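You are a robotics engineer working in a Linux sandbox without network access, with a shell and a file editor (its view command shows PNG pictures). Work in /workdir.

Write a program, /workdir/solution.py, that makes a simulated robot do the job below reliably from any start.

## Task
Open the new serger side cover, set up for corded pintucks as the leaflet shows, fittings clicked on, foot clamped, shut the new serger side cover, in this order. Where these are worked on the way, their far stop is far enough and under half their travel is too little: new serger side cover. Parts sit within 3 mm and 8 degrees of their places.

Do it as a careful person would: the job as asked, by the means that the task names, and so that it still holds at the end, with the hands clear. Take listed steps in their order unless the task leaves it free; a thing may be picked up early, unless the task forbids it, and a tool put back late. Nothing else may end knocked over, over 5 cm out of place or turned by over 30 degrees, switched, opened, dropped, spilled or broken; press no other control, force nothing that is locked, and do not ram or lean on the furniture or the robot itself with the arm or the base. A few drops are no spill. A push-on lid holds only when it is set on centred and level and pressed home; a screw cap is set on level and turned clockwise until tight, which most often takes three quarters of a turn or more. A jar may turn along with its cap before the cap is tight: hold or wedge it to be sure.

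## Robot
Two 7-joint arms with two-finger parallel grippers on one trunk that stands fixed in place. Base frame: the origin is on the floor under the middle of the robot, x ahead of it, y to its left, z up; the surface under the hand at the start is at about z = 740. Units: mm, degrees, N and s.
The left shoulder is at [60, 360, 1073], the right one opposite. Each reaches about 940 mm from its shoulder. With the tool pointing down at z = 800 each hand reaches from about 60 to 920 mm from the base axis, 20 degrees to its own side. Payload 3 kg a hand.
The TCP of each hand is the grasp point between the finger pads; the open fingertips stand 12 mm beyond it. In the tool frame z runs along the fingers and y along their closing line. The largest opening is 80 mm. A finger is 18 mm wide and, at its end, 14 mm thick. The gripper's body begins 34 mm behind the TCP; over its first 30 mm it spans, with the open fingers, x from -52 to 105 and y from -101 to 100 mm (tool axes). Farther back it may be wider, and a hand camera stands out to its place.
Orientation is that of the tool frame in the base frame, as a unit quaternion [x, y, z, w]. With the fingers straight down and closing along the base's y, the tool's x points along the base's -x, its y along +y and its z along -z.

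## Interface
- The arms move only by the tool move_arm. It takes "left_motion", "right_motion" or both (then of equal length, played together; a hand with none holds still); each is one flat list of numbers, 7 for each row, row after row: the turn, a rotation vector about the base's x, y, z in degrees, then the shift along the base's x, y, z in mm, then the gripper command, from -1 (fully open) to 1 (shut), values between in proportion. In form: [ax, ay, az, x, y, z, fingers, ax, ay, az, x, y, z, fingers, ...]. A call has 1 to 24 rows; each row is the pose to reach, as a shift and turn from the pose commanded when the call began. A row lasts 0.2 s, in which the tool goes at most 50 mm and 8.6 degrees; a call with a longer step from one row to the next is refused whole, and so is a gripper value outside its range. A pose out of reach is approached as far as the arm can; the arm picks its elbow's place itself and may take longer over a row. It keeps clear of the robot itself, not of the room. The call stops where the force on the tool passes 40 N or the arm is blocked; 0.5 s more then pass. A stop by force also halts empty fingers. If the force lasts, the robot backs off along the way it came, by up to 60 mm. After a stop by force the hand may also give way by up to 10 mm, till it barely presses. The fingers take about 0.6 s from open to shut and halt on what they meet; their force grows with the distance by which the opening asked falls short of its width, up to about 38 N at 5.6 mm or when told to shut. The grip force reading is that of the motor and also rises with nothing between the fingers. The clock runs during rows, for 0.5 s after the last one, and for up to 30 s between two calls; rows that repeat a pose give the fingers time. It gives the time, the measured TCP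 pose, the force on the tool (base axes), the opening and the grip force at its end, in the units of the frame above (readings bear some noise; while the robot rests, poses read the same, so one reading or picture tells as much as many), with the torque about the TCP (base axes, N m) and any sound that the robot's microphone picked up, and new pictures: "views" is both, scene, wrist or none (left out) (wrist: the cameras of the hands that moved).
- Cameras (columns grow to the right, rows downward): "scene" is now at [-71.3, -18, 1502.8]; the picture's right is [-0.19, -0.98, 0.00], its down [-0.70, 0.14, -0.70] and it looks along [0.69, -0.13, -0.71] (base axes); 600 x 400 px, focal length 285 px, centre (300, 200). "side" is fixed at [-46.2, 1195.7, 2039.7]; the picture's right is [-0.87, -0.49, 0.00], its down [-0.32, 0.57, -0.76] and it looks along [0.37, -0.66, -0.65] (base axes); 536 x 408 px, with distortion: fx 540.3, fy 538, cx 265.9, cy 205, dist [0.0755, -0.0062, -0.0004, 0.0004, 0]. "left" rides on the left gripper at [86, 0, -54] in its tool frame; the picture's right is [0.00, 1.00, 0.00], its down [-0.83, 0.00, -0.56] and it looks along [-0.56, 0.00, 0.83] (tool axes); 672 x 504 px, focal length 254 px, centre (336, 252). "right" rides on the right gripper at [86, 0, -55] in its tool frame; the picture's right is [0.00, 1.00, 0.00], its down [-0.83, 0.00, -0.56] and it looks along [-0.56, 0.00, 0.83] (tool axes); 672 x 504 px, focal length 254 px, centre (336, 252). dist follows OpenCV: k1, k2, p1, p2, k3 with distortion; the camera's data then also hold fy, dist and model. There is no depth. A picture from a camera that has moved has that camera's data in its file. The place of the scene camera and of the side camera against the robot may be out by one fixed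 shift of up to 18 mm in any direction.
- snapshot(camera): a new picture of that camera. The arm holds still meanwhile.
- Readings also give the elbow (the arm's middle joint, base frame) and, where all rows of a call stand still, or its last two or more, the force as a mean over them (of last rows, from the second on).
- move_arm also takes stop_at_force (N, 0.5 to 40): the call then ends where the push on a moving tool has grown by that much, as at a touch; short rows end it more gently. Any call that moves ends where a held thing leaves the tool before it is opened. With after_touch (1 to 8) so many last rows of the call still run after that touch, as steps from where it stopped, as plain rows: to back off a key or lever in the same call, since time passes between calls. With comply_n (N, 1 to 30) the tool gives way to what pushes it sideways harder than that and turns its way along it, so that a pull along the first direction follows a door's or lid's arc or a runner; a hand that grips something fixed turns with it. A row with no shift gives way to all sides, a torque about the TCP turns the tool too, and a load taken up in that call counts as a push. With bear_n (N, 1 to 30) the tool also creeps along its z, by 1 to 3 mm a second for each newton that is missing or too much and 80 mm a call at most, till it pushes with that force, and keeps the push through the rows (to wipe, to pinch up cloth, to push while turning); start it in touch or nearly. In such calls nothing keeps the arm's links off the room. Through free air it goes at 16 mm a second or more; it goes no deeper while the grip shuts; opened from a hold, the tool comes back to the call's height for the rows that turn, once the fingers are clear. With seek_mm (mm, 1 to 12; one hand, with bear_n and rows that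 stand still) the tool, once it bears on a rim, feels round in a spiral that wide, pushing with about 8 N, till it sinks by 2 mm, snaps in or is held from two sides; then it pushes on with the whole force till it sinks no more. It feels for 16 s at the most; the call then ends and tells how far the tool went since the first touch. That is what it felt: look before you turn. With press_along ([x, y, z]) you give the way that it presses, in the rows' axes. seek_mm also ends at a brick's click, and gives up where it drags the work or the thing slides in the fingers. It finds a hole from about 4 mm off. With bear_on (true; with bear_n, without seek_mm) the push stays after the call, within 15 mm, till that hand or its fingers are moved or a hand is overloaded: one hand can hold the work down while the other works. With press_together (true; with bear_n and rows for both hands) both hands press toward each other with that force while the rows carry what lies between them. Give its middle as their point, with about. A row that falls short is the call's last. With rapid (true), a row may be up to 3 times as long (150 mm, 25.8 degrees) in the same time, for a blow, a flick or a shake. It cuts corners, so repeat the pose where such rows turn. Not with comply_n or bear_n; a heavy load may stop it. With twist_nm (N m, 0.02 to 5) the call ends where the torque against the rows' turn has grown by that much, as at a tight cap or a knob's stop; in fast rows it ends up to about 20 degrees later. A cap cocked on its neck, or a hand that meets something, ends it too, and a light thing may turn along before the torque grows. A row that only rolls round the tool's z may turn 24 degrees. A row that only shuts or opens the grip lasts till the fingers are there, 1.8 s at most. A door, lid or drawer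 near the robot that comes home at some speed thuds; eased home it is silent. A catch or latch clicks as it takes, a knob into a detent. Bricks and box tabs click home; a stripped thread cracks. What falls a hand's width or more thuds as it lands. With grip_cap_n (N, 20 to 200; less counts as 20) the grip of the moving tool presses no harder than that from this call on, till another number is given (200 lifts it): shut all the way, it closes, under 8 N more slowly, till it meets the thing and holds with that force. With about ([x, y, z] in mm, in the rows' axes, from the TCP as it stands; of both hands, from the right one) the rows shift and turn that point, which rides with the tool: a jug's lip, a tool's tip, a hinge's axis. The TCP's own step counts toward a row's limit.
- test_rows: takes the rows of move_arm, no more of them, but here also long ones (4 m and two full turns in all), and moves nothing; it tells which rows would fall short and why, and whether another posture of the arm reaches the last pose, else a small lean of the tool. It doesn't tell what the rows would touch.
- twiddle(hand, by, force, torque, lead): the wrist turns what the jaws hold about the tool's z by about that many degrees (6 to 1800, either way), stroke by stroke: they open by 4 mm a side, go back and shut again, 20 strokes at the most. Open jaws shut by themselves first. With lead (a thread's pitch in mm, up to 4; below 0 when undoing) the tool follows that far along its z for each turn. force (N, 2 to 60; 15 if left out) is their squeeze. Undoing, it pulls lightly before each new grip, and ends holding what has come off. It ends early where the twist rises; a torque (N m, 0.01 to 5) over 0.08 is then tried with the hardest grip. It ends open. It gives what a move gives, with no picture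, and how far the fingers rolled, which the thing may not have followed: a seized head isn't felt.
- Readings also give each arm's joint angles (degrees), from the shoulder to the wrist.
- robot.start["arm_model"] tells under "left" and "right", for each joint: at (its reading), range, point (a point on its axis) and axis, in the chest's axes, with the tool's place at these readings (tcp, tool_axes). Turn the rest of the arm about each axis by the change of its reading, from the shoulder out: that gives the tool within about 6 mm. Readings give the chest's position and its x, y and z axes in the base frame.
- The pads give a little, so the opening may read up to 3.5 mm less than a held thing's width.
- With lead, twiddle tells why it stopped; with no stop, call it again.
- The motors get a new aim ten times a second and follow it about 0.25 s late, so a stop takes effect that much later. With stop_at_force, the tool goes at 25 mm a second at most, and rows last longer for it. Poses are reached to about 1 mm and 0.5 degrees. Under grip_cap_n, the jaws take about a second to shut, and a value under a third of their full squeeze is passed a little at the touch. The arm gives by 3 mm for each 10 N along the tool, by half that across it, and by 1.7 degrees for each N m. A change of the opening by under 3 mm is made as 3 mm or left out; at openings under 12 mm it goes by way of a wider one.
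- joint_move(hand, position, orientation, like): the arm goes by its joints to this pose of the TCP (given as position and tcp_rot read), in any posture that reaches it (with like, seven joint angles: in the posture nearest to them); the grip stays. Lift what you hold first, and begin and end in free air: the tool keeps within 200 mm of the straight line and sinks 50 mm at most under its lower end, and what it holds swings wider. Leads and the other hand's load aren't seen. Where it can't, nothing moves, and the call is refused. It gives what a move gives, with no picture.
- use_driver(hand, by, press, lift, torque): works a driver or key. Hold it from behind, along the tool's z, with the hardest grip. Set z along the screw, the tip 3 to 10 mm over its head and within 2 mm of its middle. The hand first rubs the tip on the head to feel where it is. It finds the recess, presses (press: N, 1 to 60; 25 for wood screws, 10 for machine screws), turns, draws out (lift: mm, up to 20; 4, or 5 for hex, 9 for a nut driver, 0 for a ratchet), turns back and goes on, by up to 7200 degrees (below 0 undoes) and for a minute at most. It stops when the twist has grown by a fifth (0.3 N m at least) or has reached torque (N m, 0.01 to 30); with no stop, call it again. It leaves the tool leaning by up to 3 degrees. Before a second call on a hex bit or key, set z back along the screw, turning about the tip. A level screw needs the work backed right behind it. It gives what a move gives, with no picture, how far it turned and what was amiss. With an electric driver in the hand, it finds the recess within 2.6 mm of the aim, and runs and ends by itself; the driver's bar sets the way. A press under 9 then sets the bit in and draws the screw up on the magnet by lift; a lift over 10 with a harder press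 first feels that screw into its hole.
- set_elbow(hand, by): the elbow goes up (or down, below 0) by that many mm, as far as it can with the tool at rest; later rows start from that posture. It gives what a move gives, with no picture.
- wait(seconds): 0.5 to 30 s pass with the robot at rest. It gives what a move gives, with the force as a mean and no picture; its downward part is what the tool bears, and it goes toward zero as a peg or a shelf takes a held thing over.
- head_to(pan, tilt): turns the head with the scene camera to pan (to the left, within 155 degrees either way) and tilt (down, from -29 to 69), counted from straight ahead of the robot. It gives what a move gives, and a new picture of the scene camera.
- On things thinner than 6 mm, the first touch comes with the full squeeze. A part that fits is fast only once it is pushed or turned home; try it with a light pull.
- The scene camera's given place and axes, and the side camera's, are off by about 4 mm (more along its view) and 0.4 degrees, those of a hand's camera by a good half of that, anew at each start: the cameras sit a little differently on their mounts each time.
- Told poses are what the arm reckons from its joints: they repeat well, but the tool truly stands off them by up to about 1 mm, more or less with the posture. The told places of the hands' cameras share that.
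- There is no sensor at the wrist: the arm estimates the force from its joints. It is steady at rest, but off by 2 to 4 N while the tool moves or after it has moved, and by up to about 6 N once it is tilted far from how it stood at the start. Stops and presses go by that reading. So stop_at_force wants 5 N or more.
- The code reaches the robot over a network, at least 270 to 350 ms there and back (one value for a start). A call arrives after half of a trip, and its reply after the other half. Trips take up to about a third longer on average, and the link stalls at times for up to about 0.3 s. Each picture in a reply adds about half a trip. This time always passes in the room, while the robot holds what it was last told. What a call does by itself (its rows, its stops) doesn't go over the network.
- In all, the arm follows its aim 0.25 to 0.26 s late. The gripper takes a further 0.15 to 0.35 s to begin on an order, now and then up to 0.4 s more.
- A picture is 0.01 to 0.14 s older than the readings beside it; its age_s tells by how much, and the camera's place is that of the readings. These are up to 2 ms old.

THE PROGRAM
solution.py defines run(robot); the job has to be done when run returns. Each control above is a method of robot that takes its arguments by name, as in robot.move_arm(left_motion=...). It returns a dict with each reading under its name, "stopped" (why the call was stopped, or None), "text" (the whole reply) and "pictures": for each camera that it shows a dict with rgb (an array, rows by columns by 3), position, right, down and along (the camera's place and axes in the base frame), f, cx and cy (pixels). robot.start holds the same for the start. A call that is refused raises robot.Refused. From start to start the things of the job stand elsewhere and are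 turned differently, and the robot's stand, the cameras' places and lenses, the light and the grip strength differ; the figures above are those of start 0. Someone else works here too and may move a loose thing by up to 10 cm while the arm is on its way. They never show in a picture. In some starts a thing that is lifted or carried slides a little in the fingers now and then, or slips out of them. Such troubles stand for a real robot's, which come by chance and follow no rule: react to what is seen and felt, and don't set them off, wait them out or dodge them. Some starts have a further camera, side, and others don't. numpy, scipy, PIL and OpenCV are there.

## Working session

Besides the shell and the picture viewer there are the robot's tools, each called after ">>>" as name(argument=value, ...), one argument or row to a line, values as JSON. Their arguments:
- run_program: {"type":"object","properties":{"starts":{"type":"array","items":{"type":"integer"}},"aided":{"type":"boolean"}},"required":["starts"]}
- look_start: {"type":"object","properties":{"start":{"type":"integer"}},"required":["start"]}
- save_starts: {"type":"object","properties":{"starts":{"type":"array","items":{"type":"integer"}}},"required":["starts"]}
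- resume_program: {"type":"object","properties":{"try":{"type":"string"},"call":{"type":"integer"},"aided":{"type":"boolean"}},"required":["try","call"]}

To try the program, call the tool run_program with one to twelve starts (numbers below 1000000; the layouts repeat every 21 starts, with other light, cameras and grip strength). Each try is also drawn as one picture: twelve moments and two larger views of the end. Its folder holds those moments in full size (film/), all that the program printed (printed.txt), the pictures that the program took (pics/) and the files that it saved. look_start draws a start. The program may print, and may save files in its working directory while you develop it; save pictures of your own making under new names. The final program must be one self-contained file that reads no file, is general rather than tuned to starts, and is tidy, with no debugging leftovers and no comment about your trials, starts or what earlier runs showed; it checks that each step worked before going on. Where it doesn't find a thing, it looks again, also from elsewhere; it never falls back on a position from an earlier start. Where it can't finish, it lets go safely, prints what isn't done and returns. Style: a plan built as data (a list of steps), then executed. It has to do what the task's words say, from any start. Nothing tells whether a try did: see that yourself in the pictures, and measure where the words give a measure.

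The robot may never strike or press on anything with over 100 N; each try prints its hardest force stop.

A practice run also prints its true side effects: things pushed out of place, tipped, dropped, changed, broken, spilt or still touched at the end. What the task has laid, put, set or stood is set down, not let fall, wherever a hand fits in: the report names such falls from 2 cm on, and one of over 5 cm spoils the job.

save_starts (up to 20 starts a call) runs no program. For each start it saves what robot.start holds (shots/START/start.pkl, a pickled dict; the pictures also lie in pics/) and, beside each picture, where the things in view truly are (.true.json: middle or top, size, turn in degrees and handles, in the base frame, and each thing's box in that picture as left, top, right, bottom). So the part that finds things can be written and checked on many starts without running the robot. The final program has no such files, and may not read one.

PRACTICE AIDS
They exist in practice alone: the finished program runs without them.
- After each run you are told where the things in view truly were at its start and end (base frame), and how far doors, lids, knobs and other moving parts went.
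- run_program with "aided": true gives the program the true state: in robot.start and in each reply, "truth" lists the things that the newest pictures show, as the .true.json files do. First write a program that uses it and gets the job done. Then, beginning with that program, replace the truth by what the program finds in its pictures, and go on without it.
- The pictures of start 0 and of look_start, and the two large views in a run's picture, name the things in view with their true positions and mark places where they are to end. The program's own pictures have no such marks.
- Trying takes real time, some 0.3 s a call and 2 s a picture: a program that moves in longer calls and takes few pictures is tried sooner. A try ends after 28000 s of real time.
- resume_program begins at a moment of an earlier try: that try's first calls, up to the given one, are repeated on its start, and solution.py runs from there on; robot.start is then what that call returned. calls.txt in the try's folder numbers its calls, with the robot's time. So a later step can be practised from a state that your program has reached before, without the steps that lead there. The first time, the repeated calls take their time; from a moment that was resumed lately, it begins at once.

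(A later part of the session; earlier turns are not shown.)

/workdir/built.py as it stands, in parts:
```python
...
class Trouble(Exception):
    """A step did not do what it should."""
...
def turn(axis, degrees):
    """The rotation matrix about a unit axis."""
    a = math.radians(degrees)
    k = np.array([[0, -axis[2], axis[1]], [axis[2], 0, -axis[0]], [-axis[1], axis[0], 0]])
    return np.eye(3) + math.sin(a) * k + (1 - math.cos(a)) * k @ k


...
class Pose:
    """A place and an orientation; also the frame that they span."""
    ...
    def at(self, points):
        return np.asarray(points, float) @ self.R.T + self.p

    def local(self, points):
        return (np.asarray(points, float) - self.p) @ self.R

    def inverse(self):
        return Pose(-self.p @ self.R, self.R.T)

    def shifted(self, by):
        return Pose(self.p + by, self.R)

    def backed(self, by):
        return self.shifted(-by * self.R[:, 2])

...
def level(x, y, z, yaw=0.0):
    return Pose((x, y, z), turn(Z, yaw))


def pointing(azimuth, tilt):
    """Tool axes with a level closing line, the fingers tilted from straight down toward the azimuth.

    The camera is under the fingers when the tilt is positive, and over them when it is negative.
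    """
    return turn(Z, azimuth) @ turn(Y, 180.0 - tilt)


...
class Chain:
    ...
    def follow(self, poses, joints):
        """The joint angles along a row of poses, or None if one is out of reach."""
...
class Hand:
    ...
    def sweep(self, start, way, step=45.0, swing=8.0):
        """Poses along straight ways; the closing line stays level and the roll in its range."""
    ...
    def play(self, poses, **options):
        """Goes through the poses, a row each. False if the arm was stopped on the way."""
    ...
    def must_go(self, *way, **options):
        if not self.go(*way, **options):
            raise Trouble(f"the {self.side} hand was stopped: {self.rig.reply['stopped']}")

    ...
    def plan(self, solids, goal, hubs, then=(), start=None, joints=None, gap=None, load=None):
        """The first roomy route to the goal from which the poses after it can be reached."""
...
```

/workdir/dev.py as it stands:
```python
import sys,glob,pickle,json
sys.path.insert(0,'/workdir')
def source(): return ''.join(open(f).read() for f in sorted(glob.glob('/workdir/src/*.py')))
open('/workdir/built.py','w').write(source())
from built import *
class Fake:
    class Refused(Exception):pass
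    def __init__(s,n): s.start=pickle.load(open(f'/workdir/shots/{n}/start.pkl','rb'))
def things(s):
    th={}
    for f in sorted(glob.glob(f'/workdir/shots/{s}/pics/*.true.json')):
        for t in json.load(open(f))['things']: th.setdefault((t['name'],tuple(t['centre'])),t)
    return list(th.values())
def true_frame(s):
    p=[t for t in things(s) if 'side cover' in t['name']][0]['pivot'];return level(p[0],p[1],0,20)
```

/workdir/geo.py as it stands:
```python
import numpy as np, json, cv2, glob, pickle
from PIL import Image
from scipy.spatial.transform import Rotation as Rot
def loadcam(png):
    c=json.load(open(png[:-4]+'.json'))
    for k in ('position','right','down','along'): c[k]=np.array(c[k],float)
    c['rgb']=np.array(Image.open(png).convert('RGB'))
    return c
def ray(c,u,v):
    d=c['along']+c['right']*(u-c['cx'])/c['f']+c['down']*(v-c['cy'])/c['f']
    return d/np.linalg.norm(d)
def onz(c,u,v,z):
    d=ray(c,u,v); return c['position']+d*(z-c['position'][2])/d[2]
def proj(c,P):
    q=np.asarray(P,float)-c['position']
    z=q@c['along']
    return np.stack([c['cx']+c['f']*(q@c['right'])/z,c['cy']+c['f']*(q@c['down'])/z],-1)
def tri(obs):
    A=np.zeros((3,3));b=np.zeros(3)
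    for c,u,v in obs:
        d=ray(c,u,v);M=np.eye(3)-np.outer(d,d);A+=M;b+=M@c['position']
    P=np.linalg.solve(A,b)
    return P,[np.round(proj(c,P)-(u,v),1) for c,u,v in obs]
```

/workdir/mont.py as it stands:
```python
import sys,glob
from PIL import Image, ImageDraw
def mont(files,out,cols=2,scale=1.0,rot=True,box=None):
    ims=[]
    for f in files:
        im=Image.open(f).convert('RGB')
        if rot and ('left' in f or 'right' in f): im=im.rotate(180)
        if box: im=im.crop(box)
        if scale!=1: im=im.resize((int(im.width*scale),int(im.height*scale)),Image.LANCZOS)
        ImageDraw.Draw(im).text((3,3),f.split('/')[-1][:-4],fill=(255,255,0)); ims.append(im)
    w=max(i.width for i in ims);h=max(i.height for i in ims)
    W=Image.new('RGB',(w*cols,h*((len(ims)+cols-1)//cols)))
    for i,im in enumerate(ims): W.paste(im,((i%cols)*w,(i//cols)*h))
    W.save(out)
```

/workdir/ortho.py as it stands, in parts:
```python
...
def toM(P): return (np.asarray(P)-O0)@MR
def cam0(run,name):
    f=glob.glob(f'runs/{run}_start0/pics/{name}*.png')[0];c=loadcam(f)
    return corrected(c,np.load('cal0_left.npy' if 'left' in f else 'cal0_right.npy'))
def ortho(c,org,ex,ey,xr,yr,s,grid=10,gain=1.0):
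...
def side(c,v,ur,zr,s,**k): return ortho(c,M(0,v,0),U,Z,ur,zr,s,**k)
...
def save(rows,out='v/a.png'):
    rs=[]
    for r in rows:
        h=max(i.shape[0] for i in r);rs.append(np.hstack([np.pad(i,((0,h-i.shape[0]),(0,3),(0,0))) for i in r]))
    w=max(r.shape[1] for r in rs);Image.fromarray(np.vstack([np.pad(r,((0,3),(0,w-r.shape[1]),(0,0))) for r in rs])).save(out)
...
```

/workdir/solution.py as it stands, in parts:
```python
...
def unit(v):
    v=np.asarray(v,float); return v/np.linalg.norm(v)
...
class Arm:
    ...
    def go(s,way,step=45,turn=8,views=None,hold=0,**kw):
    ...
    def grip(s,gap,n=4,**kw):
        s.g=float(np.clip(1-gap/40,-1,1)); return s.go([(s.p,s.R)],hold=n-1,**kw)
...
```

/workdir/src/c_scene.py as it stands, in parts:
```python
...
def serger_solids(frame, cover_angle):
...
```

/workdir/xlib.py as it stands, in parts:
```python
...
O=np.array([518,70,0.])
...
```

View /workdir/v/a.png

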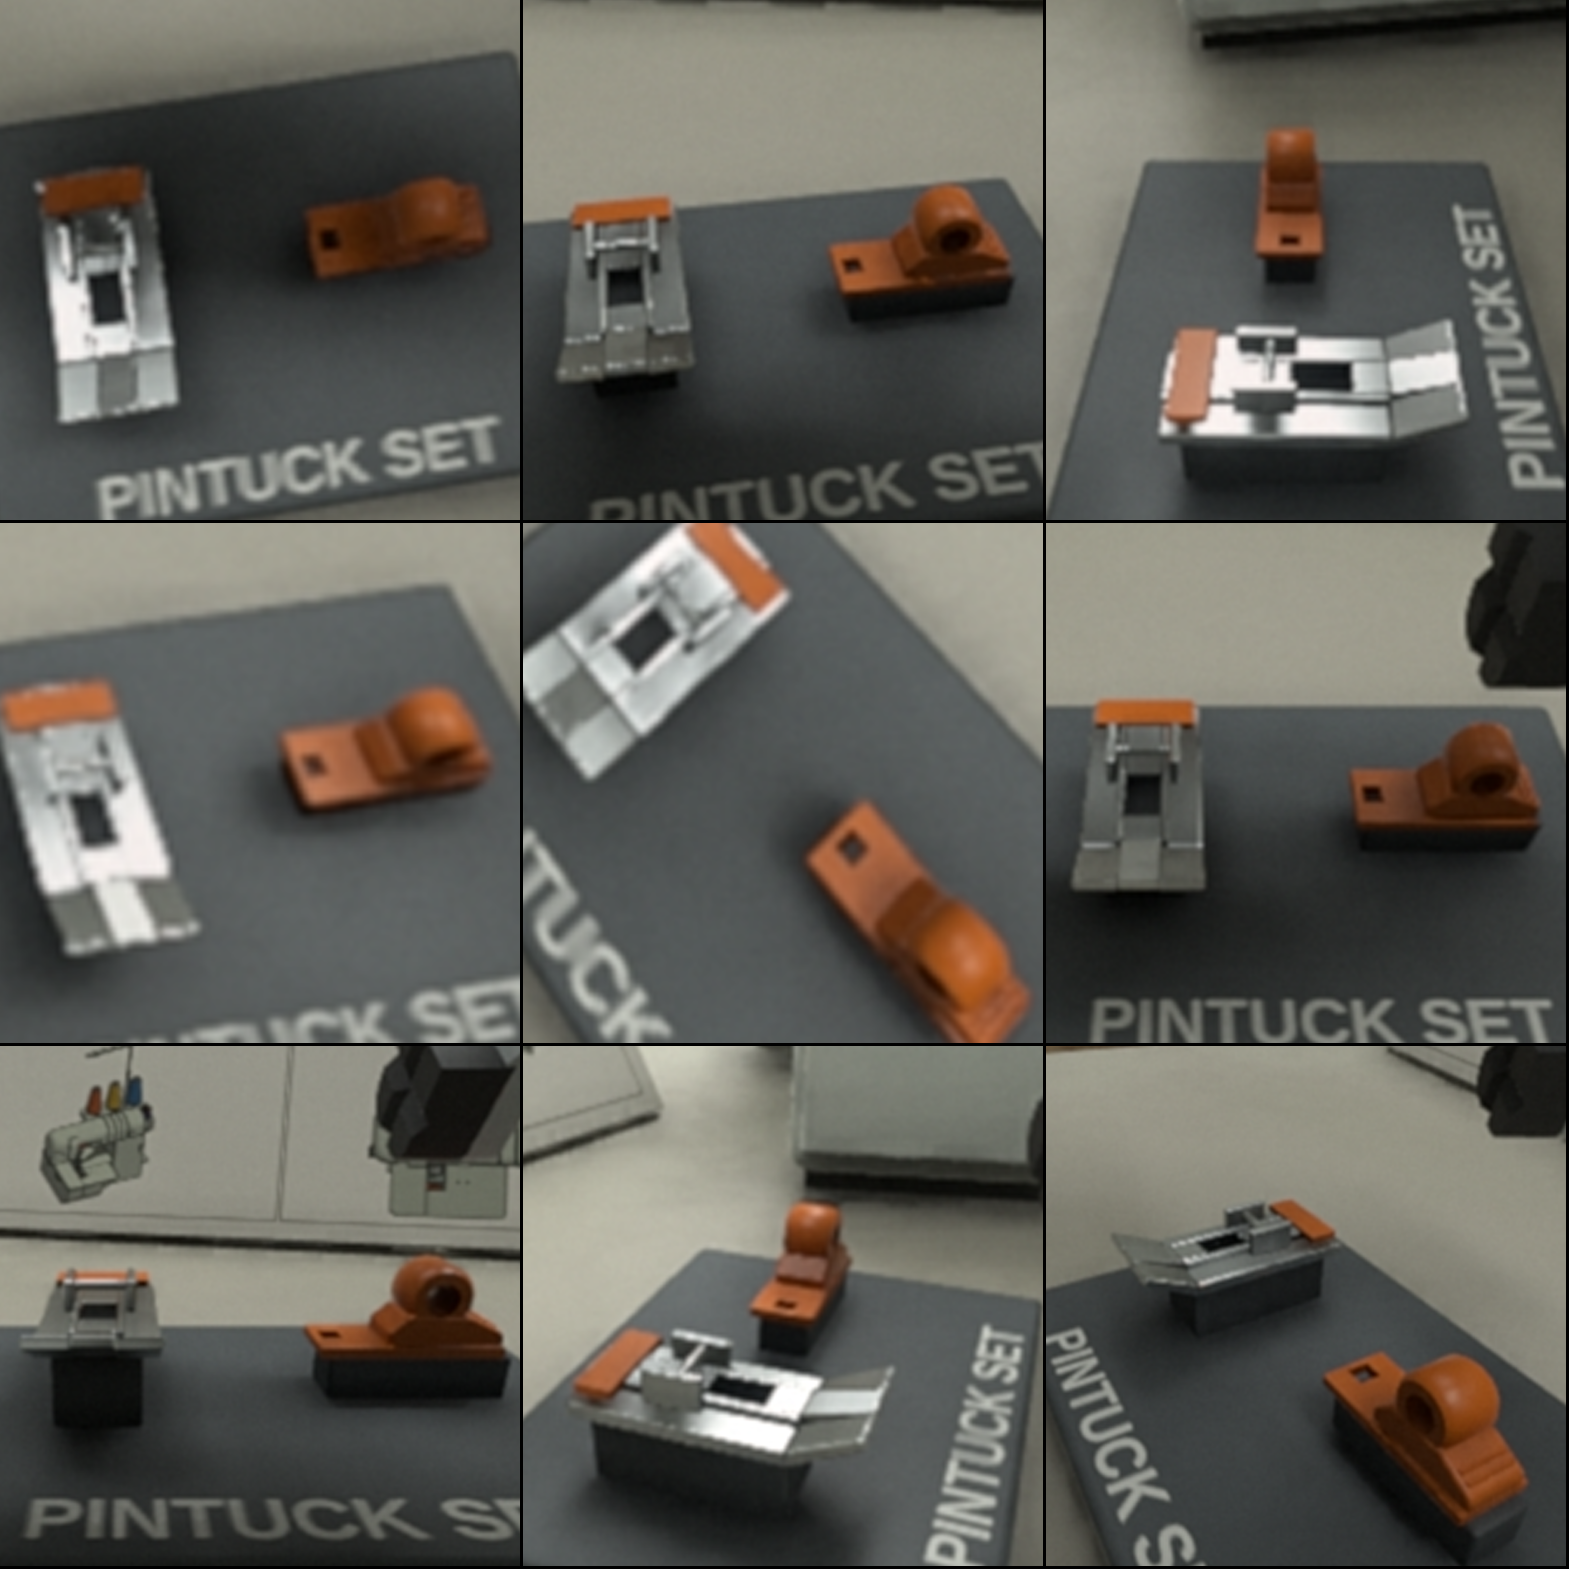

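```bash
cd /workdir && cat > t2.py <<'E'
from dev import *
import ortho as o
from geo import loadcam
ims=[]
for s in range(21):
    F=true_frame(s);T=things(s)
    out=[]
    for n in ('tuck foot','pintuck guide'):
        t=[t for t in T if n in t['name']][0];out.append((np.round(F.local(t['centre'])[:2]).astype(int).tolist(),int(t['yaw']+70)))
    print(s,out)
    if s in (0,13,19,17,3,9):
        c=loadcam(f'shots/{s}/pics/000_scene.png')
        ims.append(o.ortho(c,F.at((0,0,740)),F.R[:,1],F.R[:,0],(600,-800),(500,-450),0.55,grid=100))
o.save([ims[:2],ims[2:4],ims[4:]])
E
python t2.py
```

```text
0 [([132, 143], -11), ([126, 92], -11)]
1 [([117, 257], -52), ([79, 221], -52)]
2 [([222, 105], -35), ([197, 60], -35)]
3 [([61, 139], -52), ([24, 105], -52)]
4 [([97, 249], -41), ([67, 208], -41)]
5 [([214, 196], 15), ([230, 147], 15)]
6 [([30, 144], -24), ([13, 96], -24)]
7 [([153, 281], -19), ([140, 231], -19)]
8 [([154, 193], 16), ([172, 145], 16)]
9 [([166, 206], -20), ([154, 156], -20)]
10 [([173, 266], -26), ([155, 218], -26)]
11 [([140, 143], 17), ([159, 95], 17)]
12 [([102, 114], -48), ([67, 77], -48)]
13 [([196, 218], -47), ([162, 181], -47)]
14 [([43, 160], 12), ([58, 111], 12)]
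15 [([161, 154], -3), ([163, 102], -3)]
16 [([146, 123], -42), ([115, 82], -42)]
17 [([174, 236], -13), ([166, 185], -13)]
18 [([105, 275], -26), ([86, 226], -26)]
19 [([100, 241], -27), ([79, 195], -27)]
20 [([61, 153], -36), ([35, 110], -36)]
```

View /workdir/v/a.png

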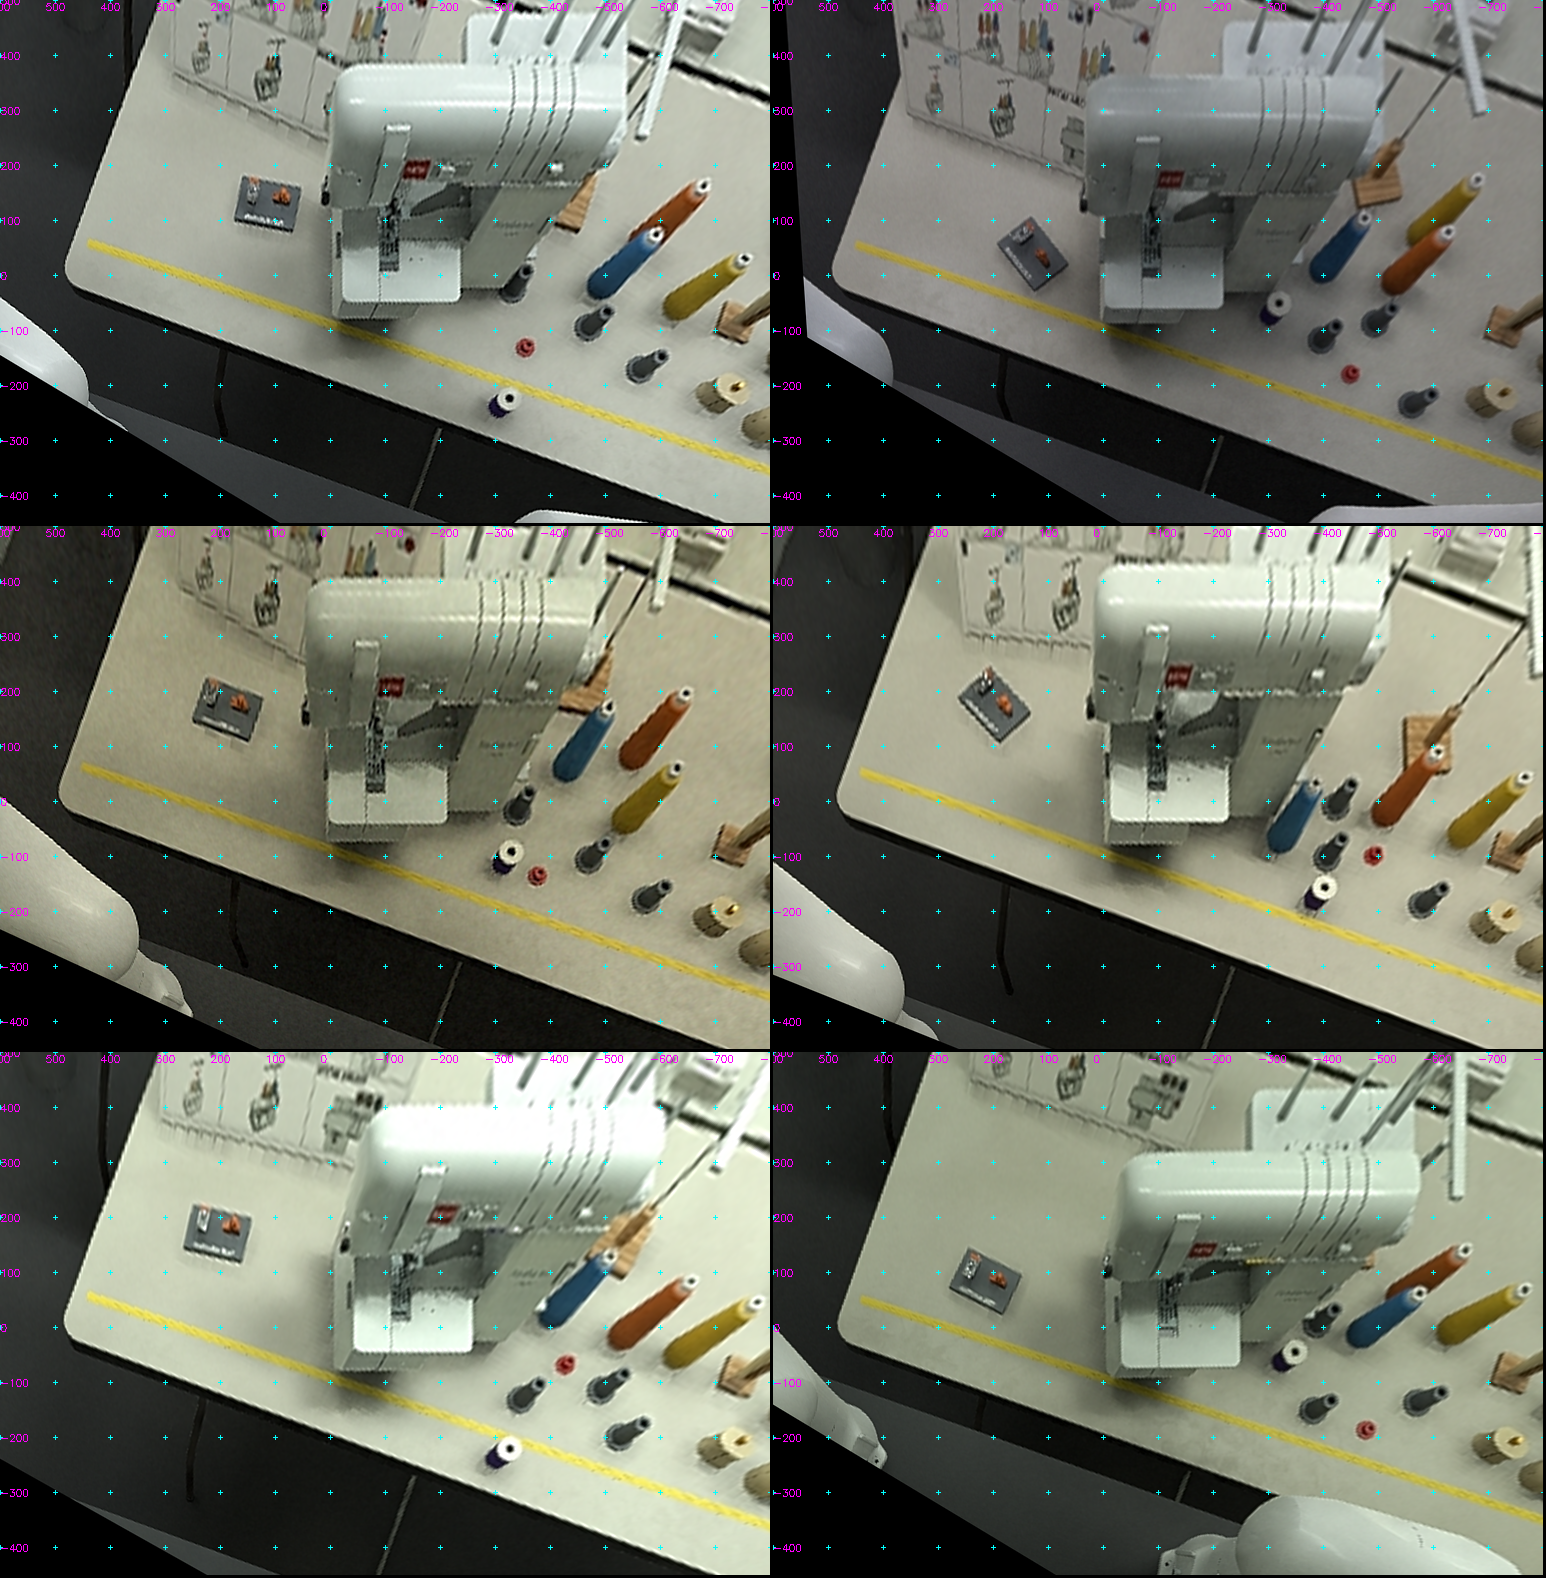

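```bash
cd /workdir
python -c "
from ortho import *
a=cam0('006','028_left');b=cam0('006','030_left')
import glob
for f in sorted(glob.glob('runs/00[345]_start0/pics/*_left.png')):
    c=loadcam(f);print(f[5:8],f[-12:-9],np.round(toM(c['position'])),end='; ')
save([[side(a,38,(40,-60),(945,870),7),side(b,38,(40,-60),(945,870),7)],[side(a,4,(20,-80),(875,820),7),side(a,-70,(20,-80),(900,845),7)]])
"
```

```text
003 000 [ -18.  128. 1279.]; 003 001 [ 146.  150. 1036.]; 003 002 [ 320.  214. 1014.]; 003 003 [ 279.  101. 1014.]; 003 005 [ 223.   -6. 1025.]; 003 006 [167.  35. 961.]; 003 007 [227. 120. 930.]; 003 009 [268. 232. 930.]; 003 010 [237. 244. 881.]; 003 011 [197. 131. 881.]; 004 000 [ -18.  128. 1279.]; 004 001 [-149.   60. 1200.]; 004 002 [ -59.  200. 1050.]; 004 004 [-39. 190. 940.]; 004 005 [-149.  119.  960.]; 004 006 [-219.   -0. 1020.]; 004 008 [-188.  -70.  979.]; 004 009 [-168.  -70.  900.]; 004 010 [-165.  -73.  999.]; 004 012 [-178. -149.  950.]; 004 016 [ 96. 132. 920.]; 004 017 [ 38. 152. 851.]; 004 019 [148. 223. 851.]; 005 000 [ -18.  128. 1279.]; 005 005 [-111.   34. 1204.]; 005 008 [-119.  193. 1204.]; 005 012 [ -53.  196. 1204.]; 005 028 [ 76. 218. 954.]; 005 029 [ 91. 133. 955.]; 005 031 [142. 272. 954.]; 005 034 [ 50. 154. 853.]; 005 035 [ 35. 157. 795.]; 005 036 [117. 235. 821.]; 005 038 [ 70.  61. 821.]; 005 044 [-163.  -69.  840.]; 005 047 [-190.  -70.  889.]; 005 051 [-160. -147.  846.]; 005 055 [-156.   14.  846.]; 
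```

View /workdir/v/a.png

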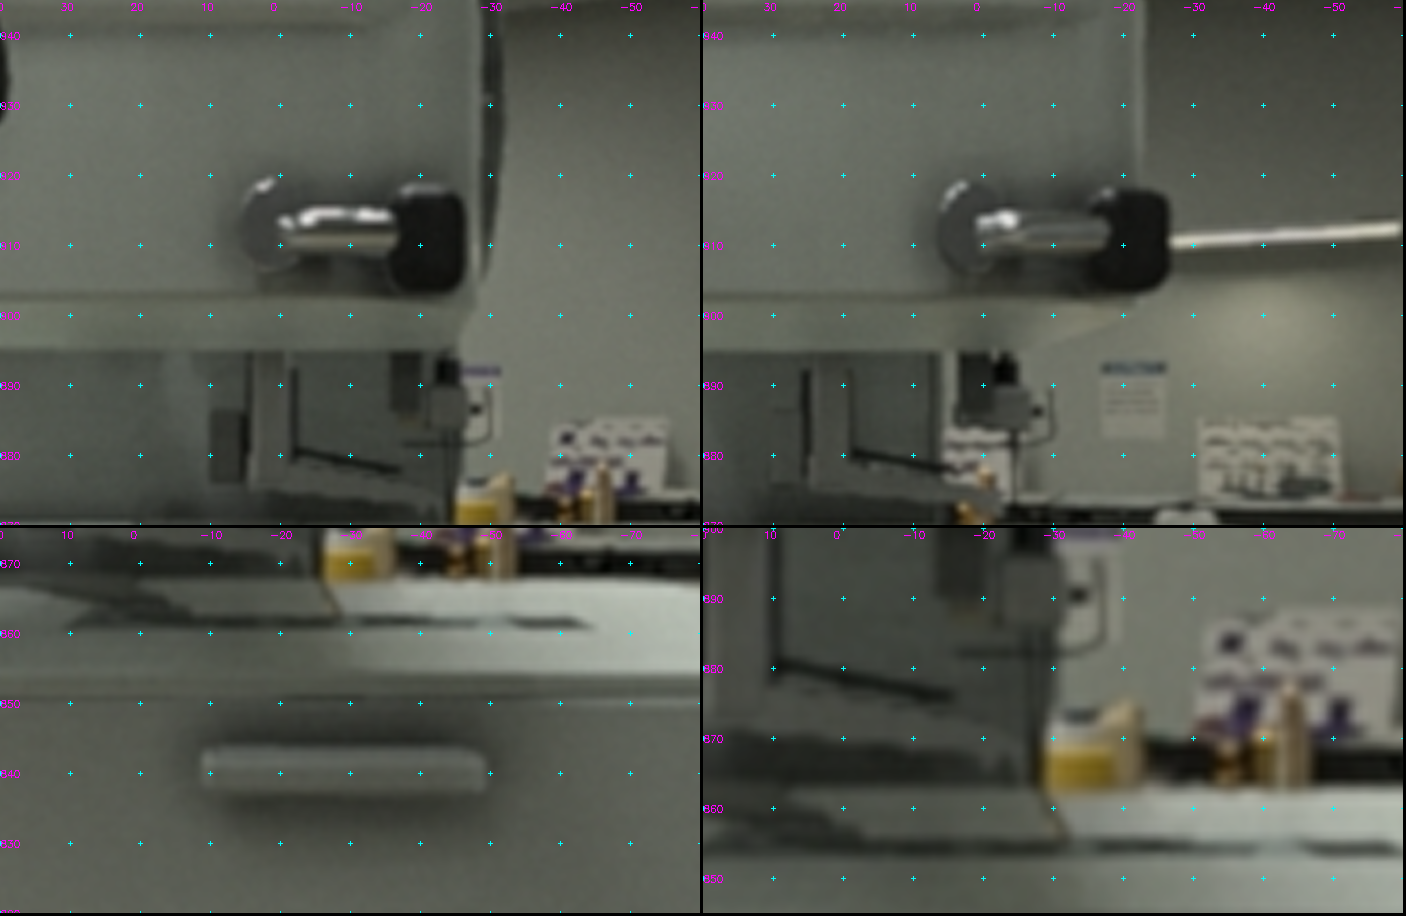

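```bash
cd /workdir && mkdir -p exp && cat > exp/lib.py <<'E'


F=level(518,70,0,20)
def placed(R,point,tip=(0,0,0)): return Pose(np.asarray(point,float)-R@np.asarray(tip,float),R)
def mp(u,v,z,az,tilt,tip=(0,0,0)): return placed(pointing(az+20,tilt),F.at((u,v,z)),tip)
U,V=F.R[:,0],F.R[:,1]
def r1(x): return np.round(x,1).tolist()
def tr(rig,*names):
    T=rig.reply.get('truth') or []
    T=T if isinstance(T,list) else T['things']
    return [(t['name'][-10:],r1(F.local(t['centre'])),t.get('now',t.get('yaw')),t.get('tilt')) for t in T if any(n in t['name'] for n in names)]
def info(h,tag,*names):
    r=h.rig.reply
    extra=[l for l in r['text'].splitlines() if l.split(':')[0] not in KNOWN and not l.startswith(('left_','right_','left j','right j'))]
    print(tag,'t',r['time'],r1(F.local(h.pose.p)),'F',r1(h.force@F.R),'gap',h.gap,extra,tr(h.rig,*names) if names else '')
KNOWN=('time','chest position','chest axes','head pan, tilt')
def travel(h,S,goal,then=(),**k):
    hubs=[F.at((-230,150,0)),F.at((-230,-100,0))] if h.side=='left' else [F.at((-200,-450,0)),F.at((-250,-300,0))]
    found=h.plan(list(S.values()),goal,hubs,then)
    if not found: raise Trouble('no way')
    pred=h.chain.follow(h.sweep(h.aim,found[0],20,6),h.joints)[-1]
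    h.must_go(*found[0],settle=1,**k)
    print('  way',len(found[0]),'q',r1(h.joints),'dq',np.round(h.joints-pred),'off',r1(h.pose.p-goal.p))
def look(h,eye,target,down,**k):
    a=unit(F.at(target)-F.at(eye));d=F.R@np.asarray(down,float);d=unit(d-a*(d@a))
    cam=Pose(F.at(eye),np.array([np.cross(d,a),d,a]).T)
    p=cam@HAND_CAMERA.inverse()
    return Pose(p.p,Rotation.from_matrix(p.R).as_matrix())
E
cat > exp/e5.py <<'E'


def run(robot):
    rig=Rig(robot);L=rig.left;R=rig.right
    S=serger_solids(F,0)
    LOW=(9,0,12)
    foot=level(593,250,760,-81)
    g=placed(pointing(9,30),foot.at((0,-8,-2.5)),LOW)
    L.opening=34
    travel(L,S,g.shifted(60*Z),views='wrist');info(L,'over foot','foot')
    L.go(g,step=10,stop_at_force=8,settle=2,views='wrist');info(L,'at foot','foot')
    L.grip(0,views='wrist');info(L,'grip','foot')
    L.go(g.shifted(40*Z),step=10,settle=2,views='wrist');info(L,'lift','foot')
    p=mp(-60-8,-70.3,854,0,30,LOW)
    travel(L,S,p.shifted(20*Z-15*U),views='wrist');info(L,'over plate','foot')
    L.go(p.shifted(5*Z),step=10)
    L.go(p.shifted(-3*Z),step=1,stop_at_force=6,views='wrist');info(L,'down','foot')
    L.grip(28,views='wrist');info(L,'open','foot')
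    L.go(L.aim.shifted(20*Z-15*U),step=10,settle=2,views='wrist');info(L,'up','foot')
    guide=level(605,200,756,-81)
    g=placed(pointing(-81,0),guide.at((3,0,3)),(0,0,12))
    L.opening=26
    travel(L,S,g.shifted(50*Z),views='wrist');info(L,'over guide','guide')
    L.go(g,step=10,stop_at_force=8,settle=2,views='wrist');info(L,'at guide','guide')
    L.grip(0,views='wrist');info(L,'grip','guide')
    L.go(g.shifted(40*Z),step=10,settle=2,views='wrist');info(L,'lift','guide')
    p=mp(-10,260,743,-110,0,(0,0,12))
    travel(L,S,p.shifted(30*Z));L.go(p.shifted(5*Z),step=10)
    L.go(p.shifted(-3*Z),step=1,stop_at_force=6,views='wrist');info(L,'down','guide')
    L.grip(26);L.go(L.aim.shifted(50*Z),settle=2,views='wrist');info(L,'up','guide')
    # cover
    def tab(a,out=0):
        cover=F@Pose(HINGE,turn(X,-a))
        return placed(pointing(109.9,-(80-a/5)),cover.at((-29.5,5.5+out,83)),(7,0,8))
    L.opening=56
    travel(L,S,tab(0,50),views='wrist');info(L,'before tab','cover')
    L.go(tab(0),step=5,stop_at_force=8,settle=2,views='wrist');info(L,'at tab','cover')
    L.grip(0);info(L,'grip')
    for a0 in (0,10,20,30,40,50):
        ok=L.play([tab(a) for a in np.arange(a0+2,min(a0+10,58)+1,2)]+[tab(min(a0+10,58))],stop_at_force=25,views='both');info(L,f'pull {a0+10}','cover')
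        if not ok:break
    L.grip(56);L.go(L.aim.backed(40),settle=2,views='both');info(L,'off','cover')
    S=serger_solids(F,55)
    travel(L,S,mp(-100,-70,900,0,35),views='wrist');info(L,'see foot','foot')
E
cat > mk.sh <<'E'
#!/bin/bash
cd /workdir; cat src/[a-d]_*.py exp/lib.py exp/$1.py > solution.py; python -m py_compile solution.py
E
chmod +x mk.sh; ./mk.sh e5; python - <<'E'
import pickle
print(pickle.load(open('/workdir/shots/0/start.pkl','rb'))['arm_model']['left']['range'])
E
```

```text
[[-164.0, 164.0], [-99.0, 99.0], [-164.0, 164.0], [6.0, 174.0], [-164.0, 164.0], [-33.0, 179.0], [-209.0, 119.0]]
```

>>> run_program(
  starts=[0],
  aided=true,
)

```text
start 0: the program ran to its end; ended at 100 s after 34 calls; force stops 0; side effects: none; picture: runs/007_start0/film.png
truly, at the start (base frame, mm): new serger side cover middle [479.0, 31.0, 809.0], turned to -0.0 degrees (shut 0.0, open 55.0); corded tuck foot middle [593.0, 250.0, 764.0], turned -81.0 degrees; cone holder middle [605.0, -250.0, 762.0], turned -110.0 degrees; serger cone middle [760.0, -444.0, 796.0], turned -95.0 degrees; cone holder middle [587.0, -406.0, 762.0], turned -95.0 degrees; serger cone middle [675.0, -543.0, 796.0], turned -88.0 degrees; cone holder middle [547.0, -521.0, 762.0], turned -95.0 degrees; serger cone middle [663.0, -399.0, 796.0], turned -106.0 degrees; cord reel middle [394.0, -301.0, 758.0], turned -106.0 degrees; pintuck guide middle [605.0, 200.0, 763.0], turned -81.0 degrees; reel cap middle [512.0, -310.0, 746.0], turned -103.0 degrees; thread bar middle [830.0, -279.0, 840.0], turned -177.0 degrees; new serger stitch length dial middle [622.0, -233.0, 962.0], turned to 90.0 degrees (shut 0.0, open 180.0); new serger hem selector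 middle [571.0, -182.0, 964.0], slid to -0.0 (shut 0.0, open 14.0); new serger presser foot lever middle [491.0, 98.0, 912.0], turned to 0.0 degrees (shut 0.0, open 50.0); new serger speed slider middle [526.0, -50.0, 959.0], slid to 0.0 (shut 0.0, open 20.0)
truly, at the end (base frame, mm): new serger side cover middle [461.0, 79.0, 806.0], turned to 55.0 degrees (shut 0.0, open 55.0); corded tuck foot middle [485.0, -17.0, 859.0], turned -70.0 degrees; cone holder middle [605.0, -250.0, 762.0], turned -110.0 degrees; serger cone middle [760.0, -444.0, 796.0], turned -95.0 degrees; cone holder middle [587.0, -406.0, 762.0], turned -95.0 degrees; serger cone middle [675.0, -543.0, 796.0], turned -88.0 degrees; cone holder middle [547.0, -521.0, 762.0], turned -95.0 degrees; serger cone middle [663.0, -399.0, 796.0], turned -106.0 degrees; cord reel middle [394.0, -301.0, 758.0], turned -106.0 degrees; pintuck guide middle [420.0, 315.0, 747.0], turned -90.0 degrees; reel cap middle [512.0, -310.0, 746.0], turned -103.0 degrees; thread bar middle [830.0, -279.0, 840.0], turned -177.0 degrees; new serger needle bar middle [515.0, -6.0, 891.0], slid to -0.0 (shut 0.0, open 14.0); new serger feed dog middle [514.0, -6.0, 850.0], slid to 0.0 (shut 0.0, open 5.0); new serger looper cover middle [482.0, -58.0, 810.0], turned to 0.0 degrees (shut 0.0, open 80.0); new serger speed slider middle [526.0, -50.0, 959.0], slid to 0.0 (shut 0.0, open 20.0)
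truly, parts that move: new serger side cover turns from 0 (shut) to 55 (open) degrees: -0 at the start, -0 to 55 on the way, 55 at the end; new serger stitch length dial turns from 0 (shut) to 180 (open) degrees: 90 at the start, 90 to 90 on the way, 90 at the end; new serger hem selector slides from 0 (shut) to 14 (open) mm: -0 at the start, -0 to -0 on the way, -0 at the end; new serger presser foot lever turns from 0 (shut) to 50 (open) degrees: 0 at the start, 0 to 0 on the way, 0 at the end; new serger speed slider slides from 0 (shut) to 20 (open) mm: 0 at the start, 0 to 0 on the way, 0 at the end; new serger presser bar slides from 0 (shut) to 7 (open) mm: 0 at the start, 0 to 0 on the way, 0 at the end; new serger needle bar slides from 0 (shut) to 14 (open) mm: -0 at the start, -0 to -0 on the way, -0 at the end; new serger feed dog slides from 0 (shut) to 5 (open) mm: 0 at the start, 0 to 0 on the way, 0 at the end
32.6, -49.3] dq [-0.  0.  0. -0. -1.  0.  1.] off [-0.4, 0.2, -1.0]
over guide t 39.8 [125.4, 89.7, 820.0] F [0.3, -0.6, -0.4] gap 27.7 [] [('tuck guide', [126.2, 92.4, 763.0], -81.0, 0)]
at guide t 43.3 [125.5, 89.2, 770.6] F [-0.1, 0.4, 0.5] gap 27.7 [] [('tuck guide', [126.2, 92.4, 763.0], -81.0, 0)]
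grip t 45.2 [125.6, 89.1, 770.7] F [0.0, 0.3, 0.7] gap 8.7 [] [('tuck guide', [126.2, 92.4, 763.0], -81.0, 0)]
lift t 47.5 [125.7, 89.3, 810.6] F [0.2, -0.2, -0.8] gap 8.7 [] [('tuck guide', [126.6, 93.3, 803.0], -81.0, 0)]
  way 1 q [-17.9, 14.0, 18.1, 159.3, -31.2, 8.5, -59.2] dq [ 1.  0. -1. -0. -1. -0.  1.] off [0.1, -0.1, -0.8]
down t 53.8 [-9.9, 260.2, 754.9] F [-0.8, -0.0, -0.5] gap 8.7 ["stopped in row 8 (left hand): the force on the tool changed by as much as was asked; the commanded pose now lies on the row's line, as far along as the tool got"] [('tuck guide', [-8.3, 263.7, 748.0], -90.0, 0)]
up t 57.4 [-9.5, 259.9, 804.4] F [-0.4, -1.2, -1.1] gap 25.8 [] [('tuck guide', [-8.3, 263.7, 747.0], -90.0, 0)]
  way 1 q [-25.6, 30.4, 34.1, 146.1, 113.3, 61.7, 0.4] dq [ 1. -0. -1. -0.  0.  0. -0.] off [0.6, -0.2, -0.7]
before tab t 67.0 [-29.0, 64.2, 834.8] F [1.4, -1.2, 2.0] gap 55.9 [] [('side cover', [-50.0, -23.3, 809.0], -0.0, None)]
at tab t 70.4 [-29.2, 15.1, 835.4] F [1.5, 2.0, 2.1] gap 56.2 [] [('side cover', [-50.0, -23.3, 809.0], -0.0, None)]
grip t 72.8 [-29.9, 14.8, 835.3] F [-1.9, 1.1, 2.3] gap 39.9 [] 
pull 10 t 74.8 [-30.2, 27.3, 834.0] F [1.4, -3.7, 1.5] gap 39.9 [] [('side cover', [-50.4, -15.7, 812.0], 8.3, None)]
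pull 20 t 77.2 [-30.1, 42.4, 829.0] F [0.1, -3.0, 4.1] gap 39.9 [] [('side cover', [-49.8, -5.3, 814.0], 19.1, None)]
pull 30 t 79.8 [-30.1, 55.0, 822.8] F [-2.3, -2.9, 3.3] gap 39.9 [] [('side cover', [-49.6, 4.2, 814.0], 28.8, None)]
pull 40 t 82.2 [-30.1, 66.3, 814.0] F [-0.9, -2.1, 2.6] gap 39.9 [] [('side cover', [-50.2, 14.0, 812.0], 38.7, None)]
pull 50 t 84.8 [-30.1, 76.7, 802.8] F [-2.6, -4.5, 1.4] gap 39.9 [] [('side cover', [-50.0, 23.5, 809.0], 49.0, None)]
pull 60 t 87.1 [-30.0, 81.6, 795.6] F [-3.5, -5.2, 7.3] gap 39.9 [] [('side cover', [-50.5, 28.0, 806.0], 55.0, None)]
off t 91.0 [-29.5, 120.4, 808.4] F [1.7, -1.4, 1.1] gap 55.9 [] [('side cover', [-50.5, 28.0, 806.0], 55.0, None)]
  way 3 q [-56.8, -42.1, 110.5, 134.8, 11.6, 22.4, 71.5] dq [-0.  0.  0. -0. -0.  0.  0.] off [0.3, 0.4, -0.8]
see foot t 99.4 [-99.6, -69.8, 899.2] F [1.2, -0.0, -0.6] gap 55.9 [] [(' tuck foot', [-60.8, -70.5, 859.0], -70.0, 0)]
```

```bash
cd /workdir && head -14 runs/007_start0/printed.txt; cat runs/007_start0/calls.txt | cut -c1-150; ls runs/007_start0/pics/*.png | xargs -n1 basename | tr '\n' ' '
```

```text
  way 3 q [1.6, 22.4, 4.2, 130.3, -102.9, 9.1, 115.0] dq [-0. -0.  0.  0.  1.  0. -0.] off [0.4, 0.2, 0.1]
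over foot t 5.1 [126.4, 144.7, 832.5] F [1.3, -0.7, -1.2] gap 33.8 [] [(' tuck foot', [132.0, 143.5, 764.0], -81.0, 0), ('foot lever', [-15.8, 35.5, 912.0], 0.0, None)]
at foot t 9.0 [126.2, 144.5, 772.2] F [1.0, 0.1, 0.5] gap 33.8 [] [(' tuck foot', [132.0, 143.5, 764.0], -81.0, 0), ('foot lever', [-15.8, 35.5, 912.0], 0.0, None)]
grip t 10.8 [126.2, 144.5, 772.3] F [0.9, 0.1, 0.6] gap 17.9 [] [(' tuck foot', [132.0, 143.5, 764.0], -81.0, 0), ('foot lever', [-15.8, 35.5, 912.0], 0.0, None)]
lift t 13.1 [125.8, 144.7, 812.4] F [1.0, -0.5, -2.0] gap 17.9 [] [(' tuck foot', [131.1, 143.8, 804.0], -81.0, 0), ('foot lever', [-15.8, 35.5, 912.0], 0.0, None)]
  way 5 q [-67.8, -34.7, 117.5, 133.4, 3.1, 21.1, 73.8] dq [-10.  16.   7.   2. -36.  -7.  25.] off [0.5, 0.6, 0.1]
over plate t 22.1 [-80.6, -69.9, 889.0] F [1.7, -0.2, -0.2] gap 17.9 [] [(' tuck foot', [-75.3, -69.4, 881.0], -70.0, 0)]
down t 26.2 [-66.4, -70.5, 870.1] F [1.2, -0.5, -0.1] gap 17.9 ["stopped in row 7 (left hand): the force on the tool changed by as much as was asked; the commanded pose now lies on the row's line, as far along as the tool got"] [(' tuck foot', [-60.8, -70.5, 862.0], -70.0, 0)]
open t 28.0 [-66.5, -70.5, 870.2] F [1.5, -0.5, 0.1] gap 27.7 [] [(' tuck foot', [-60.8, -70.5, 859.0], -70.0, 0)]
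up t 30.2 [-81.3, -70.5, 890.0] F [2.1, -0.6, -1.3] gap 27.7 [] [(' tuck foot', [-60.8, -70.5, 859.0], -70.0, 0)]
  way 3 q [-7.6, 29.5, 23.3, 122.0, -21.7, 32.6, -49.3] dq [-0.  0.  0. -0. -1.  0.  1.] off [-0.4, 0.2, -1.0]
over guide t 39.8 [125.4, 89.7, 820.0] F [0.3, -0.6, -0.4] gap 27.7 [] [('tuck guide', [126.2, 92.4, 763.0], -81.0, 0)]
at guide t 43.3 [125.5, 89.2, 770.6] F [-0.1, 0.4, 0.5] gap 27.7 [] [('tuck guide', [126.2, 92.4, 763.0], -81.0, 0)]
grip t 45.2 [125.6, 89.1, 770.7] F [0.0, 0.3, 0.7] gap 8.7 [] [('tuck guide', [126.2, 92.4, 763.0], -81.0, 0)]
1 5.1 s move_arm
2 9.0 s move_arm
3 10.8 s move_arm
4 13.1 s move_arm
5 20.7 s move_arm
6 22.1 s move_arm
7 23.8 s move_arm
8 26.2 s move_arm
9 28.0 s move_arm
10 30.2 s move_arm
11 38.2 s move_arm
12 39.8 s move_arm
13 43.3 s move_arm
14 45.2 s move_arm
15 47.5 s move_arm
16 49.7 s move_arm
17 51.3 s move_arm
18 53.8 s move_arm
19 55.7 s move_arm
20 57.4 s move_arm
21 65.3 s move_arm
22 67.0 s move_arm
23 70.4 s move_arm
24 72.8 s move_arm
25 74.8 s move_arm
26 77.2 s move_arm
27 79.8 s move_arm
28 82.2 s move_arm
29 84.8 s move_arm
30 87.1 s move_arm
31 89.5 s move_arm
32 91.0 s move_arm
33 97.1 s move_arm
34 99.4 s move_arm
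000_left.png 000_right.png 000_scene.png 000_side.png 001_left.png 003_left.png 004_left.png 006_left.png 009_left.png 011_left.png 013_left.png 014_left.png 017_left.png 018_left.png 020_left.png 021_left.png 025_left.png 028_left.png 031_left.png 032_left.png 035_left.png 035_scene.png 036_left.png 036_scene.png 037_left.png 037_scene.png 038_left.png 038_scene.png 039_left.png 039_scene.png 040_left.png 040_scene.png 042_left.png 042_scene.png 045_left.png 
```

```bash
cd /workdir && python -c "
from mont import *
fs=['runs/007_start0/pics/%s_left.png'%n for n in ('003','006','011','014','020','021','042','045')]
mont(fs,'v/a.png',cols=2)
"
```

```text
(no output)
```

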